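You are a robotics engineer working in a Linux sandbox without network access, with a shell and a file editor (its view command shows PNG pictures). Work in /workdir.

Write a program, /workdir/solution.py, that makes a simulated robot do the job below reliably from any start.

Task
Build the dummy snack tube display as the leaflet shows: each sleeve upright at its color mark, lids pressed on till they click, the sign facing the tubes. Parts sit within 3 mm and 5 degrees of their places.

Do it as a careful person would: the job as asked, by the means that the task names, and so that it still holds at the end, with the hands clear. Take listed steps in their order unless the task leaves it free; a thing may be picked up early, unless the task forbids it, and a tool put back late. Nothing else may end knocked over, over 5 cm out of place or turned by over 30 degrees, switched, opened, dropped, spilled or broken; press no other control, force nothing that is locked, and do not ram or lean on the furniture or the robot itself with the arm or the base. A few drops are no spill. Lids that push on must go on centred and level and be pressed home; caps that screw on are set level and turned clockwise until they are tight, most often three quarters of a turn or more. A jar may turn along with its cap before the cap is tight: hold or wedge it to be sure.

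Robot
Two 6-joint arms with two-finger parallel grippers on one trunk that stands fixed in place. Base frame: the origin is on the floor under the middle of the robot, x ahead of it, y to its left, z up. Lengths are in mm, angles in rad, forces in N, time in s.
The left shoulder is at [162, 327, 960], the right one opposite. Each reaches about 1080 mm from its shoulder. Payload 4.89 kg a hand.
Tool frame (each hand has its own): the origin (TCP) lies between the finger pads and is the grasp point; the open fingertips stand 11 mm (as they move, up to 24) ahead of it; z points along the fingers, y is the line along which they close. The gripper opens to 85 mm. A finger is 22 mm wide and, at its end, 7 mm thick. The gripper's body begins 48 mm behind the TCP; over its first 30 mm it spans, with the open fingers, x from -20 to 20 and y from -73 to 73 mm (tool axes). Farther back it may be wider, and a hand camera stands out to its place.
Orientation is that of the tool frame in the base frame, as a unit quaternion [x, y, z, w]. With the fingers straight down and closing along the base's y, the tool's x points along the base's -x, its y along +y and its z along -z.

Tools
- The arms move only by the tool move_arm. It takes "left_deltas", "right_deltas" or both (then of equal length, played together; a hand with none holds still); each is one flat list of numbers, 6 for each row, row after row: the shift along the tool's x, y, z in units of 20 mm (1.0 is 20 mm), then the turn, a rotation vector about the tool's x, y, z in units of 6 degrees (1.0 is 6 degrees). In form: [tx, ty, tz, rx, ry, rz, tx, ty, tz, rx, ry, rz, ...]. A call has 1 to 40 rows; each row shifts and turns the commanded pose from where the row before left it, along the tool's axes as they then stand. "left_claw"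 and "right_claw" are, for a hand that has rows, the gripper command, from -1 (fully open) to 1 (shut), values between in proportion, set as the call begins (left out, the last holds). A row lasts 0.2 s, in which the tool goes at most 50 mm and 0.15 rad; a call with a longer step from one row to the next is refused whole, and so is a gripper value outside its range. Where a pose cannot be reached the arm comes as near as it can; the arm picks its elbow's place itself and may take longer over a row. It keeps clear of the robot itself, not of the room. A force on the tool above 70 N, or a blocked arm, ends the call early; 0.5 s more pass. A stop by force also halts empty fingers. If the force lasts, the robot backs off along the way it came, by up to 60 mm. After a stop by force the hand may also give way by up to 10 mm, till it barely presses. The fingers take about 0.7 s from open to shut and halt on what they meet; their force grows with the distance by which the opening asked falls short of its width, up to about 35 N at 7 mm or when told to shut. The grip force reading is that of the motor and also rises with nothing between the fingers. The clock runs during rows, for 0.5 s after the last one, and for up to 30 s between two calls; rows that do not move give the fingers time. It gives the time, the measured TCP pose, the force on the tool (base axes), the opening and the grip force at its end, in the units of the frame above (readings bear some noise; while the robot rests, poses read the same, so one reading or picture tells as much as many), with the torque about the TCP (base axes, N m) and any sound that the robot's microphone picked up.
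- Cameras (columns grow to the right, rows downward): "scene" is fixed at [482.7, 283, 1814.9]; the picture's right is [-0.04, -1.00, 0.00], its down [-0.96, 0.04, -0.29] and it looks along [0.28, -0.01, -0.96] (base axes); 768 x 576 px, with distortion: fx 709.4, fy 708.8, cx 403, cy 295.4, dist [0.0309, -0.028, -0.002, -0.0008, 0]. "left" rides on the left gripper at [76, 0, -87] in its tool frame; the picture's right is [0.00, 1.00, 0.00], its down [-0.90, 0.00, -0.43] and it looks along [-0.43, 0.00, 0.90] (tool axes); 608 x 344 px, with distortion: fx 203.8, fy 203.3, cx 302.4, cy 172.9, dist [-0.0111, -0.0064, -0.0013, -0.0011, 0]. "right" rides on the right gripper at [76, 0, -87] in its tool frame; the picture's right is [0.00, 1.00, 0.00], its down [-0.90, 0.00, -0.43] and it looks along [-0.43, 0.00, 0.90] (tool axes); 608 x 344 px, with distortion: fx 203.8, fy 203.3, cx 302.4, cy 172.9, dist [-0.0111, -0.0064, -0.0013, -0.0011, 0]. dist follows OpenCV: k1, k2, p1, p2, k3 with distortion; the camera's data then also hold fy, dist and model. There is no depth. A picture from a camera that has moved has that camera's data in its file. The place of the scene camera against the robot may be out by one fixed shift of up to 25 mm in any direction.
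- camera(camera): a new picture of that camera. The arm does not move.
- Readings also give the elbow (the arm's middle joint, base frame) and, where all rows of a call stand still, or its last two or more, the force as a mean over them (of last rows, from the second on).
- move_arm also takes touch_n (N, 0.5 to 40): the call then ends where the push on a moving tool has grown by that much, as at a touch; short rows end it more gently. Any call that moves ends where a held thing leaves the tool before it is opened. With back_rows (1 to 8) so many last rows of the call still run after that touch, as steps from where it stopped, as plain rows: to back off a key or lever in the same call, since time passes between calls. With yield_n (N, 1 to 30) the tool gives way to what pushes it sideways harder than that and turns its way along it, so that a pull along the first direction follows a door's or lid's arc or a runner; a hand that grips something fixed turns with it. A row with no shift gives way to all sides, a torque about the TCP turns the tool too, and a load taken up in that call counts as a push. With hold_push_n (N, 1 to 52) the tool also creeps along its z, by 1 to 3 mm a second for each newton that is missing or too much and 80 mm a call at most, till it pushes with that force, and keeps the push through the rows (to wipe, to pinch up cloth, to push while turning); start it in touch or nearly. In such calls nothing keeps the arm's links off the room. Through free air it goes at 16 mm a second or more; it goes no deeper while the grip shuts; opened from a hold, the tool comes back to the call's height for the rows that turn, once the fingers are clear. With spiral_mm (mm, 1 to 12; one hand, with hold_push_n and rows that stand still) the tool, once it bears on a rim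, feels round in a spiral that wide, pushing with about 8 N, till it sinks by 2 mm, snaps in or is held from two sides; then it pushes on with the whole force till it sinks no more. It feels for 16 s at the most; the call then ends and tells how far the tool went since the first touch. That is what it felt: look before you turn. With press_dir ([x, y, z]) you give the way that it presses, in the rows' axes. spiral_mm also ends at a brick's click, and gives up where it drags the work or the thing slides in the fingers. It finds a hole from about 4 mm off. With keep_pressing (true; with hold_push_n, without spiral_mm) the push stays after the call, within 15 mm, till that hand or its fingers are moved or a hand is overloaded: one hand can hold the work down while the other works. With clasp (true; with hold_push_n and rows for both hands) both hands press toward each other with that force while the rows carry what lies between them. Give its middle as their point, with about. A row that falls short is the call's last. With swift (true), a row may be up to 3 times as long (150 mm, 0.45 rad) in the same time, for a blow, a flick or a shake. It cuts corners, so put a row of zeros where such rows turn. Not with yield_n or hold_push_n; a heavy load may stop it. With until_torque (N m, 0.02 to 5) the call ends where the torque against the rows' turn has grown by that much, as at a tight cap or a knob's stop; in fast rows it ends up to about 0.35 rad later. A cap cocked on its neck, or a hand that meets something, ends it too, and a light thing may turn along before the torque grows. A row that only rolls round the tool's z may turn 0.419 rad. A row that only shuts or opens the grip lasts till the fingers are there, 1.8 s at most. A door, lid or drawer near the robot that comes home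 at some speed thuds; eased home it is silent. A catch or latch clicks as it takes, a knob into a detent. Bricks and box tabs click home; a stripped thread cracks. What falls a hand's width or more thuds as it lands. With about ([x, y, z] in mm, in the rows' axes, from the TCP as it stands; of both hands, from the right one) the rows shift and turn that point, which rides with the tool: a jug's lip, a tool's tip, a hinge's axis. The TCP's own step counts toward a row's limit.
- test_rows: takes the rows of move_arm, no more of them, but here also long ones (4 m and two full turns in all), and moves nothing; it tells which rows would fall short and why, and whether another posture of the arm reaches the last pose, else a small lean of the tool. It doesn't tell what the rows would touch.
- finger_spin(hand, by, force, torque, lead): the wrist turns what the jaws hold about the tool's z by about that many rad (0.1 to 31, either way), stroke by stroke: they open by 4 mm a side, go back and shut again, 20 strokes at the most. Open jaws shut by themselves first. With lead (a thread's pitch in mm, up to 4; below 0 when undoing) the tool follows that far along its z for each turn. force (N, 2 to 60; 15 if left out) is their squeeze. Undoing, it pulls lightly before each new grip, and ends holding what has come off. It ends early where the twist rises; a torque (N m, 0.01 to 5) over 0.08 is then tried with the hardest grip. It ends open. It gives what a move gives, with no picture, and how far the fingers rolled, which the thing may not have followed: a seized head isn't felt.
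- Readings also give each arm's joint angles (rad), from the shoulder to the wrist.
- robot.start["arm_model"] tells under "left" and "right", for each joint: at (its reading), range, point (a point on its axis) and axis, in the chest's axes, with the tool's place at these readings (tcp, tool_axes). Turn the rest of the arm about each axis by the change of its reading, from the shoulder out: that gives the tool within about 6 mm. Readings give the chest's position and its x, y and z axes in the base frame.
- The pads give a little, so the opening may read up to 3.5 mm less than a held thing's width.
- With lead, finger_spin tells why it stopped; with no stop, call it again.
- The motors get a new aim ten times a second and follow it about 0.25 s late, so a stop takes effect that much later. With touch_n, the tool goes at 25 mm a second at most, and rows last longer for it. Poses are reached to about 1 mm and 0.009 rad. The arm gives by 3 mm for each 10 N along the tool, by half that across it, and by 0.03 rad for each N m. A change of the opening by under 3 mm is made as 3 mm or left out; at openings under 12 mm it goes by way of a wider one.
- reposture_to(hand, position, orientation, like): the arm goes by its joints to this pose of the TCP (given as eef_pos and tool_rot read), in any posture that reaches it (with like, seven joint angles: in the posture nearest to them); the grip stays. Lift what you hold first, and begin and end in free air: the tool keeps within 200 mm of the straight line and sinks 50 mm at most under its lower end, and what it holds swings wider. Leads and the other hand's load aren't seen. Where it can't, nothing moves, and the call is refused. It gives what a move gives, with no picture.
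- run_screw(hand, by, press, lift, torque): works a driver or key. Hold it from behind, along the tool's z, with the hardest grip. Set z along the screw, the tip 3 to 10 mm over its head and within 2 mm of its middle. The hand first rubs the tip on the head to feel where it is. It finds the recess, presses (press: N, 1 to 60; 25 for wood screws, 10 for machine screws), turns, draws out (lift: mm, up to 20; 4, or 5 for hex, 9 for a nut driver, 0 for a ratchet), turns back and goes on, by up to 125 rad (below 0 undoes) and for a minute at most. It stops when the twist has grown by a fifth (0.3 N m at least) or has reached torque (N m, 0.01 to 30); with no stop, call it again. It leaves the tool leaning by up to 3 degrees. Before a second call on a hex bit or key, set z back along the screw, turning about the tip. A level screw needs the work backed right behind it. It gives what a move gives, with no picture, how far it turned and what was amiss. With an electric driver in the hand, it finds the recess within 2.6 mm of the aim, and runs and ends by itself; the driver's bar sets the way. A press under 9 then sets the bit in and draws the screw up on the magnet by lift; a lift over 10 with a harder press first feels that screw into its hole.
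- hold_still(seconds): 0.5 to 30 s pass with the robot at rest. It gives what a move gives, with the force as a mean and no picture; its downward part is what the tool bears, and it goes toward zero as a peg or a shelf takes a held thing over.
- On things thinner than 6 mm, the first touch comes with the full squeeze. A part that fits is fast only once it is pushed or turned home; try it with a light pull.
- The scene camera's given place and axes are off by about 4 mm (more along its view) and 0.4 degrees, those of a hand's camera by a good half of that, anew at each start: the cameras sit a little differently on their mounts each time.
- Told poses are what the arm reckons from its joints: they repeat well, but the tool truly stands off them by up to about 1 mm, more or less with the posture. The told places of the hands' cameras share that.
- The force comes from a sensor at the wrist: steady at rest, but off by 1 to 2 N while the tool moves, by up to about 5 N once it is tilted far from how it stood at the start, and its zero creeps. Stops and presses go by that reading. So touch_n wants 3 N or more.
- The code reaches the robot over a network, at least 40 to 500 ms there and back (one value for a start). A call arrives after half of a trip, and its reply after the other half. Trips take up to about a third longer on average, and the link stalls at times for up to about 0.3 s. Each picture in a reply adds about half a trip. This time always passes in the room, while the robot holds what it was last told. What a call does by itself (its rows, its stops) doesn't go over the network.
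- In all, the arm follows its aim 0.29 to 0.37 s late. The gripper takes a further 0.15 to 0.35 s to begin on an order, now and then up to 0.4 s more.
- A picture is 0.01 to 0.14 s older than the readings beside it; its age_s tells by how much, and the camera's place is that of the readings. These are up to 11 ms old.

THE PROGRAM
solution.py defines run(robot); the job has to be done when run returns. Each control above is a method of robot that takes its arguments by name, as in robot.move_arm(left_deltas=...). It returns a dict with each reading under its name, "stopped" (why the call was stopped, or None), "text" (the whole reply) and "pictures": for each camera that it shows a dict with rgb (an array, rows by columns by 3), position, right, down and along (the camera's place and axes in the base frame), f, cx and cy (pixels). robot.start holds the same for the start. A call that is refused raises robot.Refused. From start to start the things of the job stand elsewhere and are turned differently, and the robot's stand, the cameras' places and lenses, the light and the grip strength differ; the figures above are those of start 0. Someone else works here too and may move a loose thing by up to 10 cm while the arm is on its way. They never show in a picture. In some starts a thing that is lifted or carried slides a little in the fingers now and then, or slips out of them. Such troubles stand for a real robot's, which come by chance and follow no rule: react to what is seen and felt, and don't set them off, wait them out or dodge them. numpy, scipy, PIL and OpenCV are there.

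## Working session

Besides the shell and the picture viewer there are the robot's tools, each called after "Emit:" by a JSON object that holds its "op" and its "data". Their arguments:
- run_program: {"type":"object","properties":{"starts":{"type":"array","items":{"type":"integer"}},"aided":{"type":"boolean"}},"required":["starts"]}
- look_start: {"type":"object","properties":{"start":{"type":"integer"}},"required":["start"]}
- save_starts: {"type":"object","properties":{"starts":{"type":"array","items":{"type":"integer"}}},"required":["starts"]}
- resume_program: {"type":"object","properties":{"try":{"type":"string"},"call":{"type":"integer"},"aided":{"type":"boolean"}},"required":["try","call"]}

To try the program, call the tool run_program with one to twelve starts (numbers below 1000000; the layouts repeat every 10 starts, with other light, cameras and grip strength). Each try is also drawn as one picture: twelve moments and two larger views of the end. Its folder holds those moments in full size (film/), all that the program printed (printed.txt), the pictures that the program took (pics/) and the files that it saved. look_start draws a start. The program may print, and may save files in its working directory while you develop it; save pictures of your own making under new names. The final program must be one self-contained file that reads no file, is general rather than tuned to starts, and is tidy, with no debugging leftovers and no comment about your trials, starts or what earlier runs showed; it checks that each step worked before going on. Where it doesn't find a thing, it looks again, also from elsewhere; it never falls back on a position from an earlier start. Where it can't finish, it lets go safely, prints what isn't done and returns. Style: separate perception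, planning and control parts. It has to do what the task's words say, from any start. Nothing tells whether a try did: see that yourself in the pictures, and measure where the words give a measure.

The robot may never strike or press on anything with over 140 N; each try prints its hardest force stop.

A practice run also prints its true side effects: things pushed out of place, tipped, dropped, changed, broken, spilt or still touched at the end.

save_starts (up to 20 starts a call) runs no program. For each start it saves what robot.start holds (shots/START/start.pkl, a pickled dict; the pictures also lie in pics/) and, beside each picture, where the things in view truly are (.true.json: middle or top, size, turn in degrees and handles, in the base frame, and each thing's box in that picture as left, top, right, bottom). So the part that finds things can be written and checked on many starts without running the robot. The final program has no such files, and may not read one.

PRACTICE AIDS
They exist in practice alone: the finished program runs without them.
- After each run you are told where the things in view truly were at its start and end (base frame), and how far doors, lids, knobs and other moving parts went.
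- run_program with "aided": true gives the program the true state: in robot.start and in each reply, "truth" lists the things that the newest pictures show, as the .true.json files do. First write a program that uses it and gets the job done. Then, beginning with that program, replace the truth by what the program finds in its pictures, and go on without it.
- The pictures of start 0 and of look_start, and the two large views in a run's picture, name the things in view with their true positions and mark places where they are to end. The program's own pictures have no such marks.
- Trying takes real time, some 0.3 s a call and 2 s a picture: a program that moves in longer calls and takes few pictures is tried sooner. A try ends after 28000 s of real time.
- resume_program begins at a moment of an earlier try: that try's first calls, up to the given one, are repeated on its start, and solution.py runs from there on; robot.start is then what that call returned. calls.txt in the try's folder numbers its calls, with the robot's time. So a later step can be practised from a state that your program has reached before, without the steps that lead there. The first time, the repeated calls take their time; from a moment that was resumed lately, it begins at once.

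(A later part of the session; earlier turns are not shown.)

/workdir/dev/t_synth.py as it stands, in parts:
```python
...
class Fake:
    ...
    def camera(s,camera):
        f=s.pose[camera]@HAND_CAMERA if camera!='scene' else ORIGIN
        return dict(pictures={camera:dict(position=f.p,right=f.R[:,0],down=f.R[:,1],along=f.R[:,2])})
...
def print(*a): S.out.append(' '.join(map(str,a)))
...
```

View /workdir/tmp/m.png

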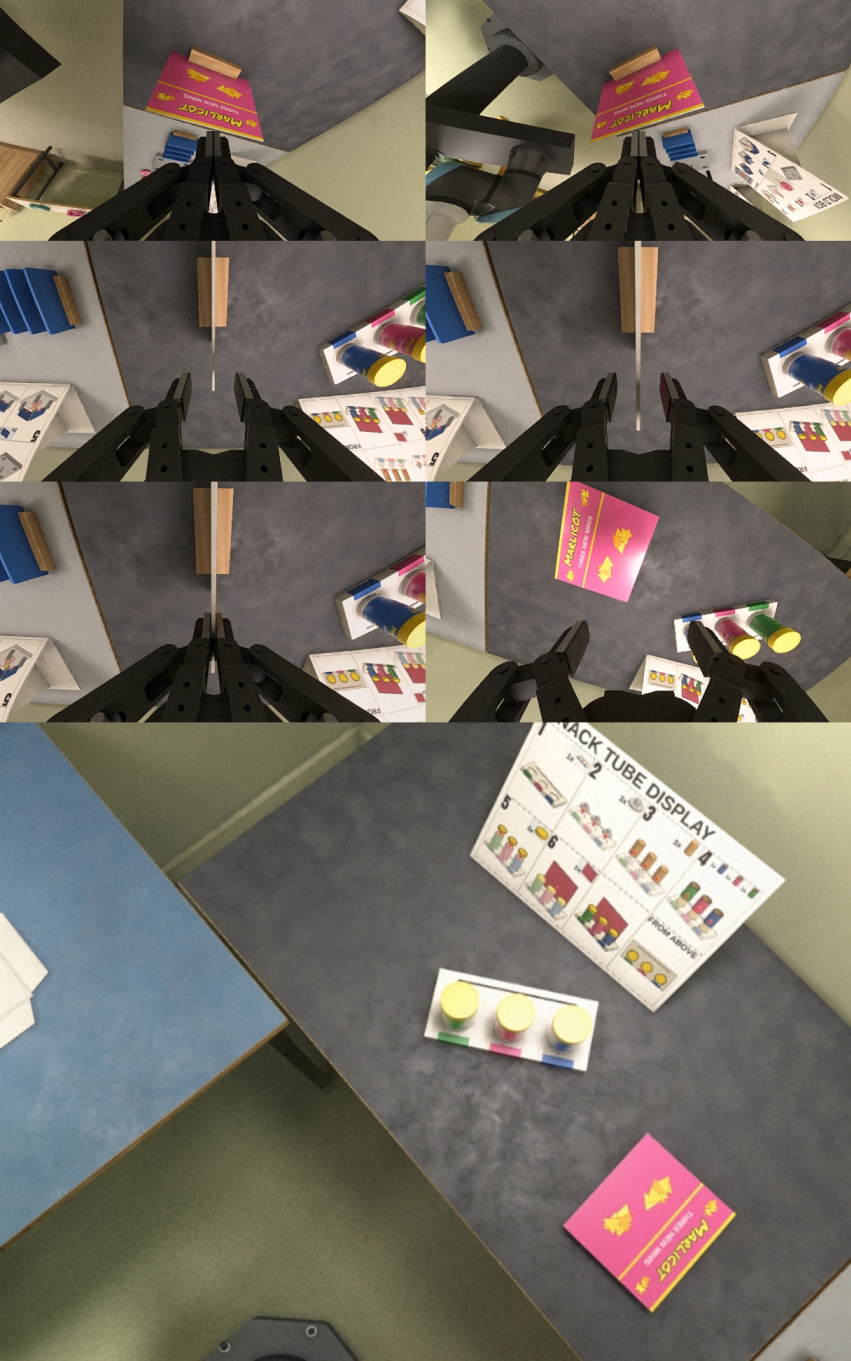

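```bash
cat > /workdir/solution.py <<'E'
def run(robot):
    s = robot.start
    print({k: s[k] for k in ('time_s','right_eef_pos','right_contact_force','right_width','right_gripper_force','stopped') if k in s})
    for _ in range(6):
        r = robot.camera(camera='right')
        print([(t['name'], t['centre'], t.get('yaw'), t.get('tilt')) for t in r.get('truth', []) if 'sign' in t['name']])
        r = robot.hold_still(seconds=0.5)
        print(r['time_s'], r['right_width'], r['right_gripper_force'], r['right_contact_force'], r['stopped'])
E
```

```text
(no output)
```

Emit:
{"op": "resume_program", "data": {"try": "066_start127", "call": 280, "aided": true}}

```text
start 127: the program ran to its end; ended at 580 s after 12 calls; force stops 0; side effects: tubes sign is still touched; picture: runs/067_start127/film.png
truly, at the start (base frame, mm): display stand middle [849.0, -453.0, 751.0], turned -98.0 degrees; ballast weight middle [751.0, -673.0, 754.0], turned 38.0 degrees; wooden core middle [608.0, -425.0, 781.0], turned 50.0 degrees; green sleeve middle [1053.0, -161.0, 783.0], turned 81.0 degrees; ballast weight middle [709.0, -306.0, 754.0], turned -92.0 degrees; wooden core middle [789.0, -208.0, 781.0], turned 12.0 degrees; pink sleeve middle [938.0, -234.0, 783.0], turned -98.0 degrees; ballast weight middle [475.0, -781.0, 754.0], turned -132.0 degrees; wooden core middle [1079.0, -256.0, 781.0], turned 105.0 degrees; blue sleeve middle [890.0, -134.0, 783.0], turned -68.0 degrees; display sign middle [510.0, -690.0, 835.0], turned 137.0 degrees; tube lid middle [542.0, -522.0, 747.0], turned -70.0 degrees; tube lid middle [632.0, -603.0, 747.0], turned 138.0 degrees; tube lid middle [786.0, -767.0, 747.0], turned 162.0 degrees; sign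 rest middle [512.0, -687.0, 750.0], turned -133.0 degrees
truly, at the end (base frame, mm): display stand middle [849.0, -453.0, 751.0], turned -98.0 degrees; ballast weight middle [824.0, -538.0, 772.0], turned 38.0 degrees; wooden core middle [824.0, -538.0, 808.0], turned 49.0 degrees; green sleeve middle [848.0, -366.0, 810.0], turned 130.0 degrees; ballast weight middle [836.0, -452.0, 772.0], turned -92.0 degrees; pink sleeve middle [835.0, -452.0, 810.0], turned -98.0 degrees; ballast weight middle [848.0, -365.0, 772.0], turned -131.0 degrees; wooden core middle [848.0, -365.0, 808.0], turned 165.0 degrees; blue sleeve middle [823.0, -537.0, 810.0], turned -71.0 degrees; display sign middle [514.0, -693.0, 861.0], turned 137.0 degrees; tube lid middle [823.0, -537.0, 848.0], turned -71.0 degrees; tube lid middle [835.0, -452.0, 848.0], turned 138.0 degrees; tube lid middle [848.0, -366.0, 848.0], turned 172.0 degrees; sign rest middle [512.0, -688.0, 750.0], turned -132.0 degrees; mold panel middle [316.0, -911.0, 773.0], turned -45.0 degrees; mold panel middle [291.0, -937.0, 773.0], turned -45.0 degrees
{'time_s': 572.6, 'right_eef_pos': [560.3, -739.5, 969.8], 'right_contact_force': [-1.0, -0.8, -0.9], 'right_width': 2.8, 'right_gripper_force': 25.2, 'stopped': None}
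[('display sign', [514.0, -693.0, 861.0], 138.0, 2), ('sign rest', [512.0, -688.0, 750.0], -132.0, 0)]
573.8 2.8 24.8 [-1.2, -0.8, -0.9] None
[('display sign', [514.0, -693.0, 861.0], 137.0, 2), ('sign rest', [512.0, -688.0, 750.0], -132.0, 0)]
575.0 2.8 25.3 [-1.1, -0.8, -0.8] None
[('display sign', [514.0, -693.0, 861.0], 137.0, 2), ('sign rest', [512.0, -688.0, 750.0], -132.0, 0)]
576.2 2.8 25.2 [-1.1, -0.7, -0.8] None
[('display sign', [514.0, -693.0, 861.0], 137.0, 2), ('sign rest', [512.0, -688.0, 750.0], -132.0, 0)]
577.4 2.8 24.7 [-1.2, -0.8, -1.0] None
[('display sign', [514.0, -693.0, 861.0], 137.0, 2), ('sign rest', [512.0, -688.0, 750.0], -132.0, 0)]
578.6 2.8 25.0 [-0.9, -0.9, -0.9] None
[('display sign', [514.0, -693.0, 861.0], 137.0, 2), ('sign rest', [512.0, -688.0, 750.0], -132.0, 0)]
579.8 2.8 24.6 [-1.0, -0.8, -0.8] None
```

```bash
cp /workdir/dev/cand_066.txt /workdir/solution.py
```

```text
(no output)
```

```bash
cd /workdir; cmp solution.py dev/cand_066.txt && echo same; wc -l solution.py; ls dev | head -80; grep -n "def carry" -A95 solution.py | head -220
```

```text
same
2970 solution.py
build.sh
cand_066.txt
carstat.py
dbg.py
e1.py
e2.py
e3.py
good_043.txt
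good_062.txt
lib.py
lib0.py
lint.py
logs.py
m1.py
mk_gone.py
mk_held.py
mk_locs.py
mk_sg.py
mont.py
old
p0_head.py
p1_see.py
p1_world.py
p2_plan.py
p3_ctl.py
p4_job.py
resume.py
sg.sh
show.sh
sub.py
sumry.sh
t2.py
t3.py
t_bore.py
t_cal.py
t_cal2.py
t_case.py
t_dims.py
t_fall.py
t_far.py
t_find.py
t_gap.py
t_gone.py
t_grip.py
t_hand.py
t_held.py
t_hs.py
t_hs2.py
t_kin.py
t_lay.py
t_lean.py
t_lean2.py
t_loc.py
t_locs.py
t_moved.py
t_moved2.py
t_nb.py
t_nb2.py
t_pdims.py
t_pink.py
t_plan.py
t_sg.py
t_sg2.py
t_sg_old.py
t_sgn.py
t_sl.py
t_srv.py
t_st.py
t_syn1.py
t_synth.py
t_tmp.py
tmp
x_dent.py
x_drag.py
x_edge.py
x_fault.py
x_push.py
x_sag.py
x_sign.py
x_sign0.py
114:    def carry(self, balls):
115-        """Balls (x, y, z, radius) given in this frame, in the base's."""
116-        return np.c_[self.to_world(balls[:, :3]), balls[:, 3]]
117-
118-    @property
119-    def yaw(self):
120-        return math.atan2(self.R[1, 0], self.R[0, 0])
121-
122-    @property
123-    def tilt(self):
124-        return math.acos(np.clip(self.R[2, 2], -1, 1))
125-
126-
127-ORIGIN = Frame(np.zeros(3))
128-
129-
130-def angle_between(a, b):
131-    return Rotation.from_matrix(a.R.T @ b.R).magnitude()
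132-
133-
134-def standing(x, y, z, yaw=0.0):
135-    return Frame(np.array([x, y, z], float), turn_z(yaw))
136-
137-
138-def upside_down(height):
139-    """The frame of a thing of this height, turned over in its place, in its own."""
140-    return Frame(height * UP, np.diag([1.0, -1.0, -1.0]))
141-
142-
143-def axes_along(directions):
144-    """Axes with these z and a level x."""
145-    z = unit(directions)
146-    x = unit(np.cross(z, UP) + [1e-7, 0, 0])
147-    return np.stack([x, np.cross(z, x), z], -1)
148-
149-
150-def grid(*axes):
151-    return np.stack(np.meshgrid(*axes, indexing="ij"), -1).reshape(-1, len(axes)).astype(float)
152-
153-
154-# In the tool frame: the hand's camera and the middle of the shut pads.
155-HAND_CAMERA = Frame(np.array([75.7, 0.0, -87.0]), turn([0, -0.4453, 0]) @ turn_z(np.pi / 2))
156-PAD = np.array([0.0, 0.0, 9.0])
157-
158-
159-def fingertip_reach(opening):
160-    """How far the fingertips stand ahead of the TCP; they swing on a parallel linkage."""
161-    return math.sqrt(57.5 ** 2 - (opening / 2 - 5.7) ** 2) - 33.0
162-
163-
164-def between_pads(grip):
165-    """The sign's frame in the tool's, once the fingers have pressed it flat between them."""
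166-    normal = grip.R[:, 1]
167-    flat = turn(np.cross(normal, [0, np.sign(normal[1]), 0])) @ grip.R
168-    return Frame(PAD - flat @ (grip.to_local(PAD) * [1, 0, 1]), flat)
169-
170-
171-def hand_balls(opening):
172-    """The hand as balls (x, y, z, radius) in the tool frame."""
173-    half, tip = opening / 2, fingertip_reach(opening)
174-    balls = []
175-    for side in (-1, 1):
176-        for x in (-7.0, 0.0, 7.0):
177-            balls += [(x, side * (half + 3.7), tip - back, 4.0) for back in (4, 11, 18, 26)]
178-        balls += [(x, side * (half + 7.5), tip - 16, 4.5) for x in (-6.0, 6.0)]
179-        for x in (-6.0, 6.0):
180-            balls += [(x, side * (half + 8), tip - 27, 7.5), (x, side * (half + 10), tip - 40, 9.5),
181-                      (x, side * (half + 22), tip - 51, 9.5)]
182-        for share in (0.3, 0.65, 1.0):
183-            z = (tip - 51) * (1 - share) - 84 * share
184-            balls += [(x, side * ((half + 22) * (1 - share) + 52 * share), z, 12.0) for x in (-8.0, 8.0)]
185-        balls += [(x, side * (half + 7), tip - 45, 7.5) for x in (-12.0, 12.0)]
186-        balls += [(x, side * (half / 2 + 10), (tip - 105) / 2, 9.0) for x in (-11.0, 11.0)]
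187-        balls += [(x, side * 10, -62.0, 13.0) for x in (-8.0, 8.0)] + [(0.0, side * 22, -82.0, 22.0)]
188-    balls += [(0.0, 0.0, -105.0, 41.0), (0.0, 0.0, -140.0, 46.0)]
189-    balls += [(82.0, 0.0, -97.0, 22.0), (55.0, 0.0, -112.0, 12.0)]
190-    balls += [(-48.0, y, z, 22.0) for y in (-15.0, 15.0) for z in (-112.0, -132.0)]
191-    return np.array(balls)
192-
193-
194-@dataclass(eq=False)
195-class Thing:
196-    """Something on the table. Its frame's origin is the middle of its foot."""
197-    kind: str
198-    frame: Frame
199-    error: float = 30.0     # how well its place is known
200-    sure: bool = True       # false while it may have been moved or have fallen
201-    votes: np.ndarray = field(default_factory=lambda: np.zeros(len(COLORS)))
202-
203-    @property
204-    def color(self):
205-        """A sleeve's colour, once enough of its side has been seen."""
206-        return COLORS[self.votes.argmax()] if self.votes.max() > 5 + 0.7 * self.votes.sum() else None
207-
208-    @property
209-    def upright(self):
--
1773:def carrying_way(planner, thing, grasp, start, goal, margin=11.0):
1774-    """A way for a held thing. An upright round part would clear all other things also if it had slid down."""
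1775-    part = part_balls(thing.kind)
1776-    sag = SHAPES[thing.kind].sag if thing.kind in SHAPES and thing.upright else 0.0
1777-    sagged = part[part[:, 2] < min(sag, 6)] - (0, 0, sag, 0)
1778-    balls = np.vstack([hand_balls(grasp.width), grasp.frame.inverse().carry(np.r_[part, sagged])])
1779-    floors = np.r_[np.full(len(balls) - len(sagged), 16.0), np.full(len(sagged), 16.0 - sag)]
1780-    return planner.way(start, goal, balls, margin, floors, keep_low=True)
1781-
1782-
1783-def first_with_way(planner, moves):
1784-    """The cheapest of the moves whose thing can be carried."""
1785-    for move in sorted((move for move in moves if np.isfinite(move.cost)), key=lambda move: move.cost)[:8]:
1786-        lift = lift_pose(planner.arm, move.pick, clear_height(planner.world, move.thing))
1787-        way = carrying_way(planner, move.thing, move.grasp, lift, move.hover, 14.0)
1788-        if way:
1789-            return replace(move, places=np.array([frame.p for frame in planner.frames_along(way, 20.0)]))
1790-    return None
1791-
1792-
1793-def near_way(world, move):
1794-    """The loose parts that someone could move into the way of a move, the nearest first."""
1795-    gaps = {part: cdist([part.centre[:2]], move.places[:, :2]).min() for part in world.loose if part is not move.thing}
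1796-    return sorted((part for part in gaps if gaps[part] < 160), key=gaps.get)
1797-
1798-
1799-def round_grasp(shape, degrees, cost, end=ORIGIN):
1800-    """A grip across a round part, closing along its y and leaning against its axis."""
1801-    lean = math.radians(degrees)
1802-    axes, tip = tool_frame(np.zeros(3), 0.0, lean).R, fingertip_reach(shape.grip_width)
1803-    if shape.height > 40:
1804-        pad, height = np.array([0, 0, tip - 15.0]), shape.tip_height + 15.0
1805-    else:
1806-        pad = np.array([np.clip(13.0 * lean, -9.5, 9.5), 0, tip])
1807-        height = shape.tip_height + (11 - abs(pad[0])) * abs(math.sin(lean))
1808-    return Grasp(end @ Frame(height * UP - axes @ pad, axes), shape.grip_width, shape.squeeze, cost)
1809-
1810-
1811-def seating_grasps(kind):
1812-    return [round_grasp(SHAPES[kind], *pair) for pair in LEAN_COSTS.items()]
1813-
1814-
1815-def all_grasps(kind):
1816-    """Also steep ones, and those from the foot's side."""
1817-    foot = DISC if kind == "weight" else SHAPES[kind]
1818-    return [round_grasp(shape, degrees, cost, end) for degrees, cost in {**LEAN_COSTS, **STEEP_LEAN_COSTS}.items()
1819-            for shape, end in ((SHAPES[kind], ORIGIN), (foot, upside_down(foot.height)))]
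1820-
1821-
1822-def giving_costs(planner, grasp, goals, drop):
1823-    """The tool's frames over some goals of a part, and what it costs to let go of the part at each."""
1824-    tools = [goal @ grasp.frame for goal in goals]
1825-    choices = [[tool, tool.shifted((drop + HOVER) * UP), backed(tool, 25), backed(tool, 60)] for tool in tools]
1826-    return [choice[1] for choice in choices], planner.costs(choices, hand_balls(grasp.width + 12), 2.0)
1827-
1828-
1829-def turning_costs(arm, starts, ends):
1830-    yaws = [np.array([arm.to_polar(tool_pose(tool))[3] for tool in tools]) for tools in (starts, ends)]
1831-    return 3.0 * np.abs(yaws[0][:, None] - yaws[1])
1832-
1833-
1834-def ways_to_take(planner, part, grasps):
1835-    """For each grasp that can be had: it, its frames all round the part's axis, and the opening and cost for each."""
1836-    arm, world, planner = planner.arm, planner.world, planner.without(part)
1837-    rise = clear_height(world, part)
1838-    for grasp in grasps:
1839-        spun = [standing(0, 0, 0, yaw) @ grasp.frame for yaw in YAWS]
1840-        picks = [part.frame @ frame for frame in spun]
1841-        choices = [[pick, backed(pick, 20), backed(pick, 45), look_pose(world, pick), lift_pose(arm, pick, rise)]
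1842-                   for pick in picks]
1843-        openings = np.array([min(grasp.width + 24, 85), grasp.width + 10])
1844-        costs = np.array([planner.costs(choices, hand_balls(opening), 3.0) for opening in openings]) + [[0], [12]]
1845-        if np.isfinite(costs).any():
1846-            costs += [20.0 * (not planner.sees(pick.to_world(HAND_CAMERA.p), part.centre)) + 60 * abs(pick.R[2, 1])
1847-                      for pick in picks]
1848-            yield grasp, spun, openings[costs.argmin(0)], grasp.cost + costs.min(0)
1849-
1850-
1851-def plan_move(planner, part, takings, goals, drop=0.0, beneath=()):
1852-    """A move that brings a round part to one of some frames, which it may meet the drop's height before."""
1853-    planner, at_goal, moves = planner.without(part), planner.without(part, *beneath), []
1854-    for grasp, spun, openings, taking in takings:
1855-        hovers, giving = giving_costs(at_goal, grasp, goals, drop)
1856-        if np.isinf(giving).all():
1857-            continue
1858-        costs = taking[:, None] + giving + turning_costs(planner.arm, [part.frame @ frame for frame in spun], hovers)
1859-        for _ in range(2):
1860-            i, j = np.unravel_index(costs.argmin(), costs.shape)
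1861-            if np.isfinite(costs[i, j]):
1862-                moves.append(Move(part, replace(grasp, frame=spun[i]), openings[i], hovers[j], costs[i, j]))
1863-                costs[np.abs(wrap(YAWS - YAWS[i])) < 0.6] = np.inf
1864-        if moves and min(move.cost for move in moves) < grasp.cost + 25:
1865-            move = first_with_way(planner, moves)
1866-            if move:
1867-                return move
1868-            moves = []
--
2563:    def carry(self, hand, hover):
2564-        world, planner, (lift, grasp) = self.world, self.planner(hand), self.lift(hand)
2565-        way = carrying_way(planner, world.held, grasp, lift, hover)
2566-        if way is None:
2567-            raise Trouble(f"there is no way for the {world.held.kind}")
2568-        hand.line(lift, step=7.0)
2569-        hand.follow(planner.frames_along(way, 22.0), rest=2)
2570-        self.track_held()
2571-
2572-    def release(self, hand):
2573-        self.world.let_go()
2574-        hand.grip(self.grasp.width + 12)
2575-        hand.back_off()
2576-
2577-    def set_down(self, hand):
2578-        """Lowers the held thing till it touches, or till the hand all but does, and lets go.
2579-
2580-        How it comes to rest remains to be seen.
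2581-        """
2582-        world, thing, balls = self.world, self.world.held, hand.body
2583-        self.track_held()
2584-        lowest = min(thing.surface()[:, 2].min() + 2, (balls[:, 2] - balls[:, 3])[balls[:, 3] > 5].min() - 2)
2585-        hand.shift((world.table_z - lowest) * UP, step=3.0, touch_n=4)
2586-        self.track_held()
2587-        world.doubt(thing)
2588-        self.release(hand)
```

```bash
cd /workdir; sed -n 2330,2970p solution.py
```

```text
        goal = hand.arm.parked(bearing)
        if np.linalg.norm(goal.p - hand.frame.p) > 20 and hand.name != self.world.holder:
            self.go(hand, goal, 85.0)

    def get_clear(self):
        """After trouble, opens a hand that is down among the things and draws it back."""
        for hand in self.rig.hands:
            gap = self.planner(hand).rate([[hand.frame]], hand_balls(hand.opening))[1][0]
            if gap < 15 and hand.name != self.world.holder:
                hand.grip(min(hand.opening + 14, 85))
                hand.back_off()
        self.in_trouble = False

    # ---- looking

    def look(self, hand):
        view = View(hand.picture(), self.world.cameras[hand.name])
        view.mask_robot(np.vstack([hand.frame.carry(hand_balls(hand.opening)), self.other(hand).body]))
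        return view

    def look_from_above(self):
        view = View(self.rig.picture("scene"), self.world.cameras["scene"])
        view.mask_robot(np.vstack([hand.body for hand in self.rig.hands]))
        return view

    def look_at(self, hand, target, distance, cost=None, margin=25.0):
        """A view of a place from a cheap viewpoint, by default with the hand turned as it is. None if there is none."""
        for farther in (0, 60, 130):
            for tool in self.planner(hand).viewpoints(target, distance + farther, cost or posed_like(hand.yaw), margin):
                if self.travel(hand, tool, margin=margin - 5):
                    return self.look(hand)
        return None

    def views_of_stand(self, hand, poses):
        middle = self.world.stand.frame.p + STAND_HEIGHT * UP
        self.park(self.other(hand))
        ahead, outward = hand.arm.bearing(middle), hand.arm.mirror[1]
        return list(filter(None, (self.look_at(hand, middle, distance, posed_like(ahead + outward * yaw, lean))
                                  for yaw, lean, distance in poses)))

    def get_bearings(self):
        """Finds the things, and the true places of the cameras against the stand."""
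        world = self.world = World()
        for bearing in np.roll(PARKING_BEARINGS, -self.attempt):
            for hand in self.rig.hands:
                self.park(hand, bearing)
            scene = self.look_from_above()
            world.survey(scene)
            if world.stand and world.sign:
                break
        if world.stand is None:
            raise Trouble("the stand is not in sight")
        self.hand, self.helper = sorted(self.rig.hands,
                                        key=lambda hand: np.linalg.norm(hand.arm.mount - world.stand.frame.p))
        self.park(self.helper)
        hand, as_seen = self.hand, world.stand.frame.p
        views = (self.look_at(hand, as_seen, 330, posed_like(hand.arm.bearing(as_seen) + yaw), FAR)
                 for yaw in (0.0, 0.8, -0.8))
        if not any(view and world.locate_stand([view]) for view in views):
            raise Trouble("the hand's camera doesn't find the stand")
        world.align_scene(scene, as_seen)
        as_seen, views = world.stand.frame.p, self.views_of_stand(hand, CALIBRATION_VIEWS)
        if len(views) < 4 or not world.calibrate_hand(hand.name, views):
            raise Trouble("the views of the stand don't agree")
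        world.align_scene(scene, as_seen)
        for view in views:
            world.review(view)
            world.survey(view)
        if not world.read_marks(views):
            raise Trouble("the marks can't be read")
        views = self.views_of_stand(self.helper, FEW_VIEWS)
        if views:
            world.calibrate_hand(self.helper.name, views)

    def find_stand(self):
        """Makes sure of the stand's place. If the working hand is full, it stays and the helper looks too."""
        world, hand = self.world, self.hand
        world.stand.sure = True
        views = self.views_of_stand(self.helper if world.holder == hand.name else hand, FEW_VIEWS)
        if not world.locate_stand(views + [self.look(hand)]):
            raise Trouble("the stand is not clearly seen")

    def views_of_table(self):
        """Looks from above, then with the hands from more and more places."""
        for hand in self.rig.hands:
            self.park(hand, PARKING_BEARINGS[self.attempt % 3])
        yield (scene := self.look_from_above())
        for target, turned in search_targets(self.world, scene):
            for hand in (self.hand, self.helper):
                view = self.look_at(hand, target, 300, posed_like(hand.arm.bearing(target) + turned))
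                self.park(self.helper)
                if view:
                    yield view
                    break

    def search(self):
        """Looks for what is unaccounted for. In the end, it makes do with poorer likenesses."""
        world, views = self.world, []
        for view in self.views_of_table():
            views.append(view)
            world.review(view)
            world.survey(view)
            for part in [part for part in world.loose if not part.sure]:
                self.examine(part)
            if world.is_complete():
                return
        for view in views:
            world.survey(view, FAINT)
        if not world.is_complete():
            world.ruled_out.clear()
            raise Trouble("not all things are found")

    def views_of_part(self, part):
        """A hand and its views of a part from several sides; after a miss from others, and steeper ones of a weight."""
        world, place = self.world, np.r_[part.centre[:2], self.world.table_z + 25]
        turned, slope = 0.7 * len(world.ruled_out), 2.2 if part.kind == "weight" and world.ruled_out else 1.2
        for hand in (self.hand, self.helper):
            self.park(self.other(hand))
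            ways = [heading(hand.arm.bearing(place) + turned + aside) - slope * UP for aside in (0.0, 1.9, -1.9)]
            views = list(filter(None, (self.look_at(hand, place, 260, looking_along(hand.yaw, way), 30.0)
                                       for way in ways)))
            if len(views) > 1:
                return hand, views
        return None, []

    def examine(self, part):
        """Finds how a doubted part lies.

        An empty pocket looks much like a seated weight, and a lid on its back like an upright one, so these are felt.
        """
        world, (hand, views) = self.world, self.views_of_part(part)
        if not views:
            return world.rule_out(part)
        if not world.locate(part, views):
            return
        if part.kind == "core" and not part.upright and not world.check_ends(part, views):
            ways = [side * part.frame.R[:, 2] - 0.7 * UP for side in (-1, 1)]
            views.append(self.look_at(hand, part.centre, 240, looking_along(hand.yaw, *ways), 30.0))
            world.check_ends(part, filter(None, views))
        if part.kind == "lid" and world.stands_free(part) and self.feels_hollow(hand, part):
            part.frame = part.frame @ upside_down(SHAPES["lid"].height)
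        for index, stack in enumerate(world.stacks):
            if stack == [part] and self.feels_hollow(hand, part):
                world.misses.append(part.frame.p)
                world.unstack(index)

    def feels_hollow(self, hand, part):
        """Whether the fingertips meet nothing where the middle of a part's top should be."""
        tool = plan_press(self.planner(hand), part.frame.to_world(SHAPES[part.kind].height * UP))
        if tool is None:
            return False
        height = self.feel(hand, tool)
        hand.shift(35 * UP, step=12.0, rest=2)
        return height < -5

    def feel(self, hand, tool, step=3.0):
        """Lowers the shut fingertips till they touch. Returns how far above this tool frame that is."""
        self.go(hand, tool.shifted(30 * UP), 0.0)
        hand.picture()
        if not hand.line(tool.shifted(8 * UP), step=5.0, touch_n=4):
            hand.line(tool.shifted(-8 * UP), step=step, touch_n=4)
        return hand.frame.p[2] - tool.p[2]

    # ---- handling a round part

    def approach(self, hand, move):
        """Brings the hand over a part and makes sure of its place. Returns the parts that are seen from there."""
        world, part = self.world, move.thing
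        self.go(hand, look_pose(world, move.pick), move.opening)
        seen = world.review(self.look(hand))
        if part not in seen and not (part.sure and self.attempt > 1):
            world.doubt(part)
            raise Trouble(f"the {part.kind} is not where it was")
        return seen

    def check_way(self, hand, move, seen):
        """Makes sure of the parts along a move's way. The hand goes to look at those that no camera shows."""
        world, over = self.world, hand.aim
        if any(part not in seen for part in near_way(world, move)):
            seen += world.review(self.look_from_above())
        for part in near_way(world, move):
            view = part.sure and part not in seen and self.look_at(hand, part.centre, 260)
            if view:
                seen += world.review(view)
                if part not in seen:
                    world.doubt(part)
        if hand.aim is not over:
            self.approach(hand, move)
        if not all(part.sure for part in world.loose):
            raise Trouble("a part nearby is not where it was")

    def take(self, hand, move):
        """Grips a part and carries it over its goal."""
        world, part, grasp, color = self.world, move.thing, move.grasp, move.thing.color
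        seen = self.approach(hand, move)
        if self.attempt < 3:
            self.check_way(hand, move, seen)
        ways_in = [move.pick, backed(move.pick, 20), backed(move.pick, 45)]
        spare, gap = self.planner(hand).without(part).rate([ways_in], hand_balls(move.opening))
        if part.color != color or spare[0] < 0 or gap[0] < 2:
            raise Trouble(f"the {part.kind} needs another grasp")
        part.sure = False
        if hand.line(backed(move.pick, 50), move.pick, touch_n=8, rest=1):
            raise Trouble(f"the fingers met something on their way to the {part.kind}")
        if world.measure(self.look(hand), part) is False and part.upright:
            raise Trouble(f"the {part.kind} is no longer there")
        if np.linalg.norm(move.pick.p - hand.frame.p) > 1.2:
            hand.shift(move.pick.p - hand.frame.p, touch_n=8)
        if not hand.take_hold(grasp):
            world.misses.append(part.frame.p)
            raise Trouble(f"the grip on the {part.kind} failed")
        view = self.look(hand)
        part.frame = part.frame.shifted(-hand.frame.to_local(part.centre)[1] * hand.frame.R[:, 1])
        world.measure(view, part, least_share=0.25)
        part.sure, self.grasp, self.snaps_before = True, grasp, self.rig.snaps
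        world.take_up(part, hand.name, hand.frame.inverse() @ part.frame)
        self.carry(hand, move.hover)

    def holding_hand(self):
        return next(hand for hand in self.rig.hands if hand.name == self.world.holder)

    def track_held(self):
        """Brings the held thing's frame up to date with the hand's, and returns it."""
        self.world.held.frame = self.holding_hand().frame @ self.world.grip
        return self.world.held.frame

    def lift(self, hand):
        """The tool's frame once the held thing is clear, and the grasp as it now is."""
        world = self.world
        self.track_held()
        return (lift_pose(hand.arm, hand.aim, clear_height(world, world.held)),
                replace(self.grasp, frame=world.grip.inverse()))

    def carry(self, hand, hover):
        world, planner, (lift, grasp) = self.world, self.planner(hand), self.lift(hand)
        way = carrying_way(planner, world.held, grasp, lift, hover)
        if way is None:
            raise Trouble(f"there is no way for the {world.held.kind}")
        hand.line(lift, step=7.0)
        hand.follow(planner.frames_along(way, 22.0), rest=2)
        self.track_held()

    def release(self, hand):
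        self.world.let_go()
        hand.grip(self.grasp.width + 12)
        hand.back_off()

    def set_down(self, hand):
        """Lowers the held thing till it touches, or till the hand all but does, and lets go.

        How it comes to rest remains to be seen.
        """
        world, thing, balls = self.world, self.world.held, hand.body
        self.track_held()
        lowest = min(thing.surface()[:, 2].min() + 2, (balls[:, 2] - balls[:, 3])[balls[:, 3] > 5].min() - 2)
        hand.shift((world.table_z - lowest) * UP, step=3.0, touch_n=4)
        self.track_held()
        world.doubt(thing)
        self.release(hand)

    def put_aside(self):
        """Sets the held part down on the table, to be taken anew."""
        hand, (lift, grasp) = self.holding_hand(), self.lift(self.holding_hand())
        hover = plan_setting_down(self.planner(hand), self.world.held, grasp, lift)
        if hover is None:
            raise Trouble("there is no place for it")
        self.carry(hand, hover)
        self.set_down(hand)

    def relocate(self, part):
        """Leaves a part upright, or nearer to that, where the working arm can take it.

        If it is hemmed in, a neighbour is moved away instead, or it is dragged into the open.
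        """
        for thing, hand in itertools.product([part] + neighbours(self.world, part), (self.hand, self.helper)):
            self.park(self.other(hand))
            move = plan_relocation(self.planner(hand), thing, self.hand.arm)
            if move:
                self.take(hand, move)
                self.world.measure_held(self.look(hand), hand.frame)
                return self.set_down(hand)
        self.world.doubt(part)
        for hand in (self.hand, self.helper):
            plan = plan_drag(self.planner(hand), part)
            if plan:
                return self.drag(hand, *plan)
        raise Trouble(f"the {part.kind} can't be taken")

    def drag(self, hand, tool, shift):
        if abs(self.feel(hand, tool, 1.0)) < 7:
            hand.wipe(shift, 3.5)
        hand.shift(35 * UP, step=8.0, rest=2)

    def line_up(self, index, offset):
        """Brings the held part upright and just over its seat."""
        world, hand, part = self.world, self.hand, self.world.held
        shape = SHAPES[part.kind]
        for _ in range(5):
            if not hand.holds(self.grasp.width):
                raise Lost(f"the {part.kind} has left the fingers")
            view = self.look(hand)
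            if not world.measure_held(view, hand.frame):
                raise Trouble(f"the {part.kind} is not seen in the fingers")
            if part.frame.tilt > 0.21 or np.linalg.norm((world.grip @ self.grasp.frame).p) > 14:
                raise Trouble(f"the {part.kind} has slid far in the fingers")
            if not world.measure_stand(view, part):
                raise Trouble("the stand is not where it was")
            error = world.seat(index, part.kind) + offset + (shape.entry - shape.seat + 3.5) * UP - part.frame.p
            if part.frame.tilt > 0.025:
                level = np.cross(part.frame.R[:, 2], UP)
< truncated lines 311-321 >
...drop = SHAPES[part.kind].entry - SHAPES[part.kind].seat

        def height():
            return self.track_held().p[2] - world.seat(index, part.kind)[2]

        for number, offset in enumerate(HOPS):
            self.line_up(index, offset)
            if part.kind == "sleeve":       # on a rim, it slides in its light grip
                hand.shift(-13 * UP, step=3.0, touch_n=5, rest=1)
                world.measure_held(self.look(hand), hand.frame)
            if part.kind != "sleeve" or height() < drop - 4:
                hand.shift(-(height() + 4) * UP, step=3.0 if drop < 30 else 4.5, touch_n=5)
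            if height() > 2.5 and part.kind == "lid" and number:
                hand.shift(-(height() + 6) * UP, step=3.0, touch_n=13)
            if height() < 2.5:
                part.frame = Frame(np.r_[part.frame.p[:2], world.seat(index, part.kind)[2]])
                return
            hand.line(Frame(hand.frame.p + (drop + 4 - height()) * UP, hand.aim.R), step=6.0, rest=2)
        raise Trouble(f"the {part.kind} doesn't go home")

    def add_part(self, kind):
        """Adds one part of a kind to a pocket that lacks it."""
        world, hand = self.world, self.hand
        parts = [part for part in world.loose if part.kind == kind]
        self.park(self.helper)
        for part in parts:
            view = kind == "sleeve" and part.color is None and self.look_at(hand, part.centre, 210)
            if view:
                world.measure(view, part)
        plan = plan_seating(self.planner(hand), kind)
        if plan is None and not pairings(world, kind):
            for part in parts:
                world.doubt(part)
            raise Trouble("no sleeve shows the colour that is wanted")
        if plan is None:
            return self.relocate(parts[self.attempt % len(parts)])
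        index, move = plan
        self.take(hand, move)
        self.insert(index)
        part, part.sure = move.thing, False
        self.release(hand)
        view = self.look(hand)
        world.measure_stand(view, part)
        if not world.measure_placed(view, part, index):
            raise Trouble(f"the {kind} doesn't sit right")
        world.stack(part, index)

    def press_lid(self, index):
        world, hand = self.world, self.hand
        tool = plan_press(self.planner(hand), world.stacks[index][-1].frame.p + SHAPES["lid"].height * UP)
        if tool is None:
            raise Trouble("the lid can't be reached")
        height = self.feel(hand, tool)
        for force in (30, 40, 50) if abs(height) < 4 else ():
            hand.press_down(force)
            if self.rig.snaps > self.snaps_before or force == 50 and self.attempt > 1:
                self.pressed.add(index)
                break
        hand.shift(35 * UP, step=12.0, rest=2)
        if index not in self.pressed:
            world.unstack(index)
            raise Trouble("the lid doesn't click home")

    # ---- handling the sign

    def inspect_sign(self, hand):
        """Measures the upright sign from both ends of its front, or as near to that as the arm gets."""
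        world, sign, views = self.world, self.world.sign, []
        for aside, across in ((-0.3, 0.6), (0.3, 0.6), (0.0, -0.6)):
            direction = sign.frame.R @ [aside, across, -0.8]
            view = self.look_at(hand, sign.centre, 290, looking_along(hand.yaw, direction), 35.0)
            if view and world.held and not views:
                world.measure_held_sign(view, self.other(hand).frame)
            if view and world.sign_is_in_slot():
                world.register(view, 1.5)
            views += filter(None, [view])
            if len(views) >= 2 and world.measure_sign(views):
                return views
        if world.held is None:
            world.doubt(sign)
        raise Trouble("the sign is not where it was")

    def grip_sign(self, hand, move, views):
        world = self.world
        self.go(hand, look_pose(world, move.pick), move.opening)
        view = self.look(hand)
        gone = world.held is None and self.attempt < 4 and world.sign_is_gone(view)
        if gone or not world.measure_sign(views + [view]):
            raise Trouble("the sign is not where it was")
        if hand.line(move.pick, touch_n=6, rest=1):
            raise Trouble("the fingers met something on their way to the sign")
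        hand.picture()
        hand.shift(move.pick.p - hand.frame.p, rest=1)
        if not hand.take_hold(move.grasp):
            raise Trouble("the grip on the sign failed")
        hand.picture()
        if world.held:
            self.release(self.other(hand))
        self.grasp = move.grasp
        world.take_up(world.sign, hand.name, between_pads(hand.frame.inverse() @ world.sign.frame))

    def fetch_sign(self):
        """Brings the sign over the slot, by way of the helper if the working arm can't reach it."""
        world, hand, helper = self.world, self.hand, self.helper
        self.park(helper)
        if world.held is None and plan_sign(self.planner(hand)) is None:
            self.park(hand)
            views = self.inspect_sign(helper)
            move = plan_handover(self.planner(helper), self.planner(hand))
            if move is None:
                raise Trouble("the sign can't be taken")
            self.grip_sign(helper, move, views)
            self.carry(helper, move.hover)
        views = self.inspect_sign(hand)
        move = plan_sign(self.planner(hand))
        if move is None:
            raise Trouble("the sign needs another grasp")
        self.grip_sign(hand, move, views)
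        self.park(helper)
        self.carry(hand, move.hover)

    def measure_sign_in_hand(self):
        """The holding hand's camera sees the sign only edge-on, so another one sees whether it has slid."""
        world, helper, slot = self.world, self.helper, self.world.slot()
        front, back = (slot.R @ [0, side, -0.7] for side in (1, -1))
        self.track_held()
        view = (self.look_at(helper, slot.p + 70 * UP, 340, looking_along(helper.yaw, front, back), 40.0)
                or self.look_from_above())
        if world.register(view, view.calibration.slack):
            world.measure_held_sign(view, self.hand.frame)
        self.park(helper)

    def line_up_sign(self, corner, across, height=3.0):
        """Brings the sign's near corner over the slot, or beside it."""
        world, hand, sign = self.world, self.hand, self.world.sign
        for _ in range(3):
            if not hand.holds(self.grasp.width):
                raise Lost("the sign has left the fingers")
            view = self.look(hand)
            self.track_held()
            if not world.measure_stand(view, sign):
                raise Trouble("the stand is not where it was")
            slot = world.slot()
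            entry = sign_entry(slot, corner, across, height)
            error = entry.to_world(corner) - sign.frame.to_world(corner)
            if angle_between(entry, sign.frame) > 0.025:
                hand.line(entry.shifted(6 * UP) @ world.grip.inverse(), step=5.0, rest=2)
            elif abs(error @ slot.R[:, 1]) > 0.4 or np.linalg.norm(error) > 1.5:
                hand.shift(error, step=5.0, rest=2)
            else:
                hand.aim = hand.aim.shifted(error * [1, 1, 0])
                return

    def lower_sign(self, corner, by, step):
        """Lowers the sign till it touches. Returns how high a corner then seems to be over the stand's top."""
        self.hand.shift(-by * UP, step=step, touch_n=3)
        self.track_held()
        return self.world.sign_height(corner)

    def level_sign(self, corner):
        """Turns the sign about a corner till its lower edge is level."""
        tilted = self.track_held()
        spin = math.asin(tilted.R[2, 0]) * self.world.slot().R[:, 1]
        self.hand.line(self.hand.aim.turned(spin, tilted.to_world(corner)), step=2.0, touch_n=5)

    def find_sign_in_hand(self, corner):
        """Sees how the sign lies between the pads, and checks that by setting it on the stand's top.

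        Tilted, it shows how far it has slid down. Level, it shows how far its other end has drooped.
        """
        world, hand = self.world, self.hand
        self.measure_sign_in_hand()
        for _ in range(4):
            height = max(world.sign_height(corner), 3.0)
            self.line_up_sign(corner, SIGN_ASIDE, height)
            sag = self.lower_sign(corner, height + SIGN_SAG, 1.5)
            hand.shift(5 * UP, step=2.5, rest=2)
            self.level_sign(corner)
            droop = self.lower_sign(-corner, 12.0, 1.5) - sag
            hand.shift(5 * UP, step=2.5, rest=2)
            if max(abs(sag), droop) < 2.5:
                return
            world.grip = slipped(world.grip, sag, max(droop, 0.0))
            self.track_held()

    def insert_sign(self):
        """Sets the corner under the hand into the slot, then lets the rest of the edge follow."""
        world, hand, corner = self.world, self.hand, near_corner(self.world.grip.inverse())
        for number, across in enumerate(SIGN_HOPS):
            if number % 3 == 0:
                self.find_sign_in_hand(corner)
            self.line_up_sign(corner, across)
            height = self.lower_sign(corner, 3.0 + SIGN_BITE, 1.0)
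            if height < 2.5 - SIGN_BITE:
                break
            hand.shift((3.0 - height) * UP, step=4.0, rest=2)
        else:
            raise Trouble("the sign doesn't find the slot")
        slot = world.slot()
        hand.picture()
        press = math.copysign(2.0 + min(self.attempt, 3), corner[0])    # on the slot's end, so that the far corner fits
        error = corner + (press, 0, SLOT_DEPTH - SIGN_BITE) - slot.to_local(self.track_held().to_world(corner))
        hand.shift(slot.R @ (error * [1, 0, 1]), step=2.0, touch_n=5)
        self.level_sign(corner)
        hand.shift(-0.7 * press * slot.R[:, 0], step=1.0)
        hand.shift(-(SLOT_DEPTH - SIGN_BITE + 3) * UP, step=2.0, touch_n=5)
        hand.picture()
        self.measure_sign_in_hand()
        if not world.sign_is_in_slot():
            raise Trouble("the sign doesn't go down the slot")

    def straddle_sign(self):
        """Brings the open fingers astride the sign in its slot."""
        hand, upright = self.hand, self.world.slot() @ self.grasp.frame
        self.go(hand, backed(upright, 55), SIGN_OPENING)
        hand.picture()
        if hand.line(upright, touch_n=6, rest=1):
            raise Trouble("the fingers met something on their way to the sign")

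    def steady_sign(self):
        hand, slot = self.hand, self.world.slot()
        for across, step in steadying_strokes(slot, hand.frame, hand.grip(STEADYING_OPENING)):
            hand.picture()
            error = across + self.sign_bias - slot.to_local(hand.frame.to_world(PAD))[1]
            hand.shift(error * slot.R[:, 1], step=step, rest=2)
        hand.back_off(50.0)

    def add_sign(self):
        world, hand, sign = self.world, self.hand, self.world.sign
        if world.holder == hand.name:
            self.carry(hand, sign_hover(world.slot(), world.grip.inverse()))
        elif world.held or not world.sign_is_in_slot():
            self.fetch_sign()
        else:
            self.straddle_sign()
        if world.held:
            self.insert_sign()
            world.let_go()
        self.steady_sign()
        sign.error = 2.0
        self.inspect_sign(hand)
        if world.sign_is_in_slot():
            self.sign_home = abs(world.sign_lean()) < (1.9 if self.attempt < 4 else 2.3)
            self.sign_bias = np.clip(self.sign_bias - np.sign(world.sign_lean()), -2, 2)

    def find_sign(self):
        world = self.world
        world.rest = world.sign = None
        self.search()

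    # ---- the whole

    def next_step(self):
        """The name and the action of what is to be done next, or None."""
        world = self.world
        if self.in_trouble:
            return "getting clear", self.get_clear
        if world.marks is None:
            return "finding the stand", self.get_bearings
        if world.held and world.held.kind in SHAPES:
            return f"putting a {world.held.kind} aside", self.put_aside
        if not world.stand.sure:
            return "checking the stand", self.find_stand
        if world.held:
            return "setting up the sign", self.add_sign
        for part in world.loose:
            if not part.sure:
                return "examining a part", partial(self.examine, part)
        if not world.is_complete():
            return "finding all things", self.search
        if not world.sign.sure:
            return "finding the sign", self.find_sign
        for part in world.loose:
            if not world.stands_free(part):
                return f"setting a {part.kind} upright", partial(self.relocate, part)
        for index, stack in enumerate(world.stacks):
            if len(stack) == len(SHAPES) and index not in self.pressed:
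                return "pressing a lid", partial(self.press_lid, index)
        for kind in SHAPES:
            if world.open_pockets(kind):
                return f"adding a {kind}", partial(self.add_part, kind)
        return None if self.sign_home else ("setting up the sign", self.add_sign)

    def undone(self):
        """What the display still lacks."""
        lacks = [f"{list(SHAPES)[level]} {index + 1}" for level in range(len(SHAPES))
                 for index, stack in enumerate(self.world.stacks) if len(stack) <= level]
        lacks += [f"the press on lid {index + 1}" for index in range(3) if index not in self.pressed]
        return lacks + ["the sign"] * (not self.sign_home)

    def try_step(self, name, action):
        """A fit or a plan that breaks down is trouble, too. After trouble near the stand, that may have moved."""
        try:
            action()
        except (Trouble, ValueError) as trouble:
            print(f"{name}: {trouble}")
            world, self.in_trouble = self.world, True
            if world.marks and name not in CHORES and world.is_near_stand(self.hand.frame.p):
                world.stand.sure = False
            if isinstance(trouble, Lost) and world.held:
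                self.track_held()
                world.doubt(world.let_go())

    def run(self):
        attempts = collections.Counter()
        while step := self.next_step():
            key = step[0], len(self.undone())
            self.attempt = attempts[key]
            attempts[key] += 1
            if self.attempt == ATTEMPTS * (3 if step[0] in CHORES else 1):
                break
            self.try_step(*step)
        if self.world.held:
            self.try_step("letting go", partial(self.set_down, self.holding_hand()))
        for hand in self.rig.hands:
            self.try_step("parking", partial(self.park, hand))
        print(f"Not done: {', '.join(self.undone())}." if self.undone() else "The display is built.")


def run(robot):
    Job(robot).run()
```

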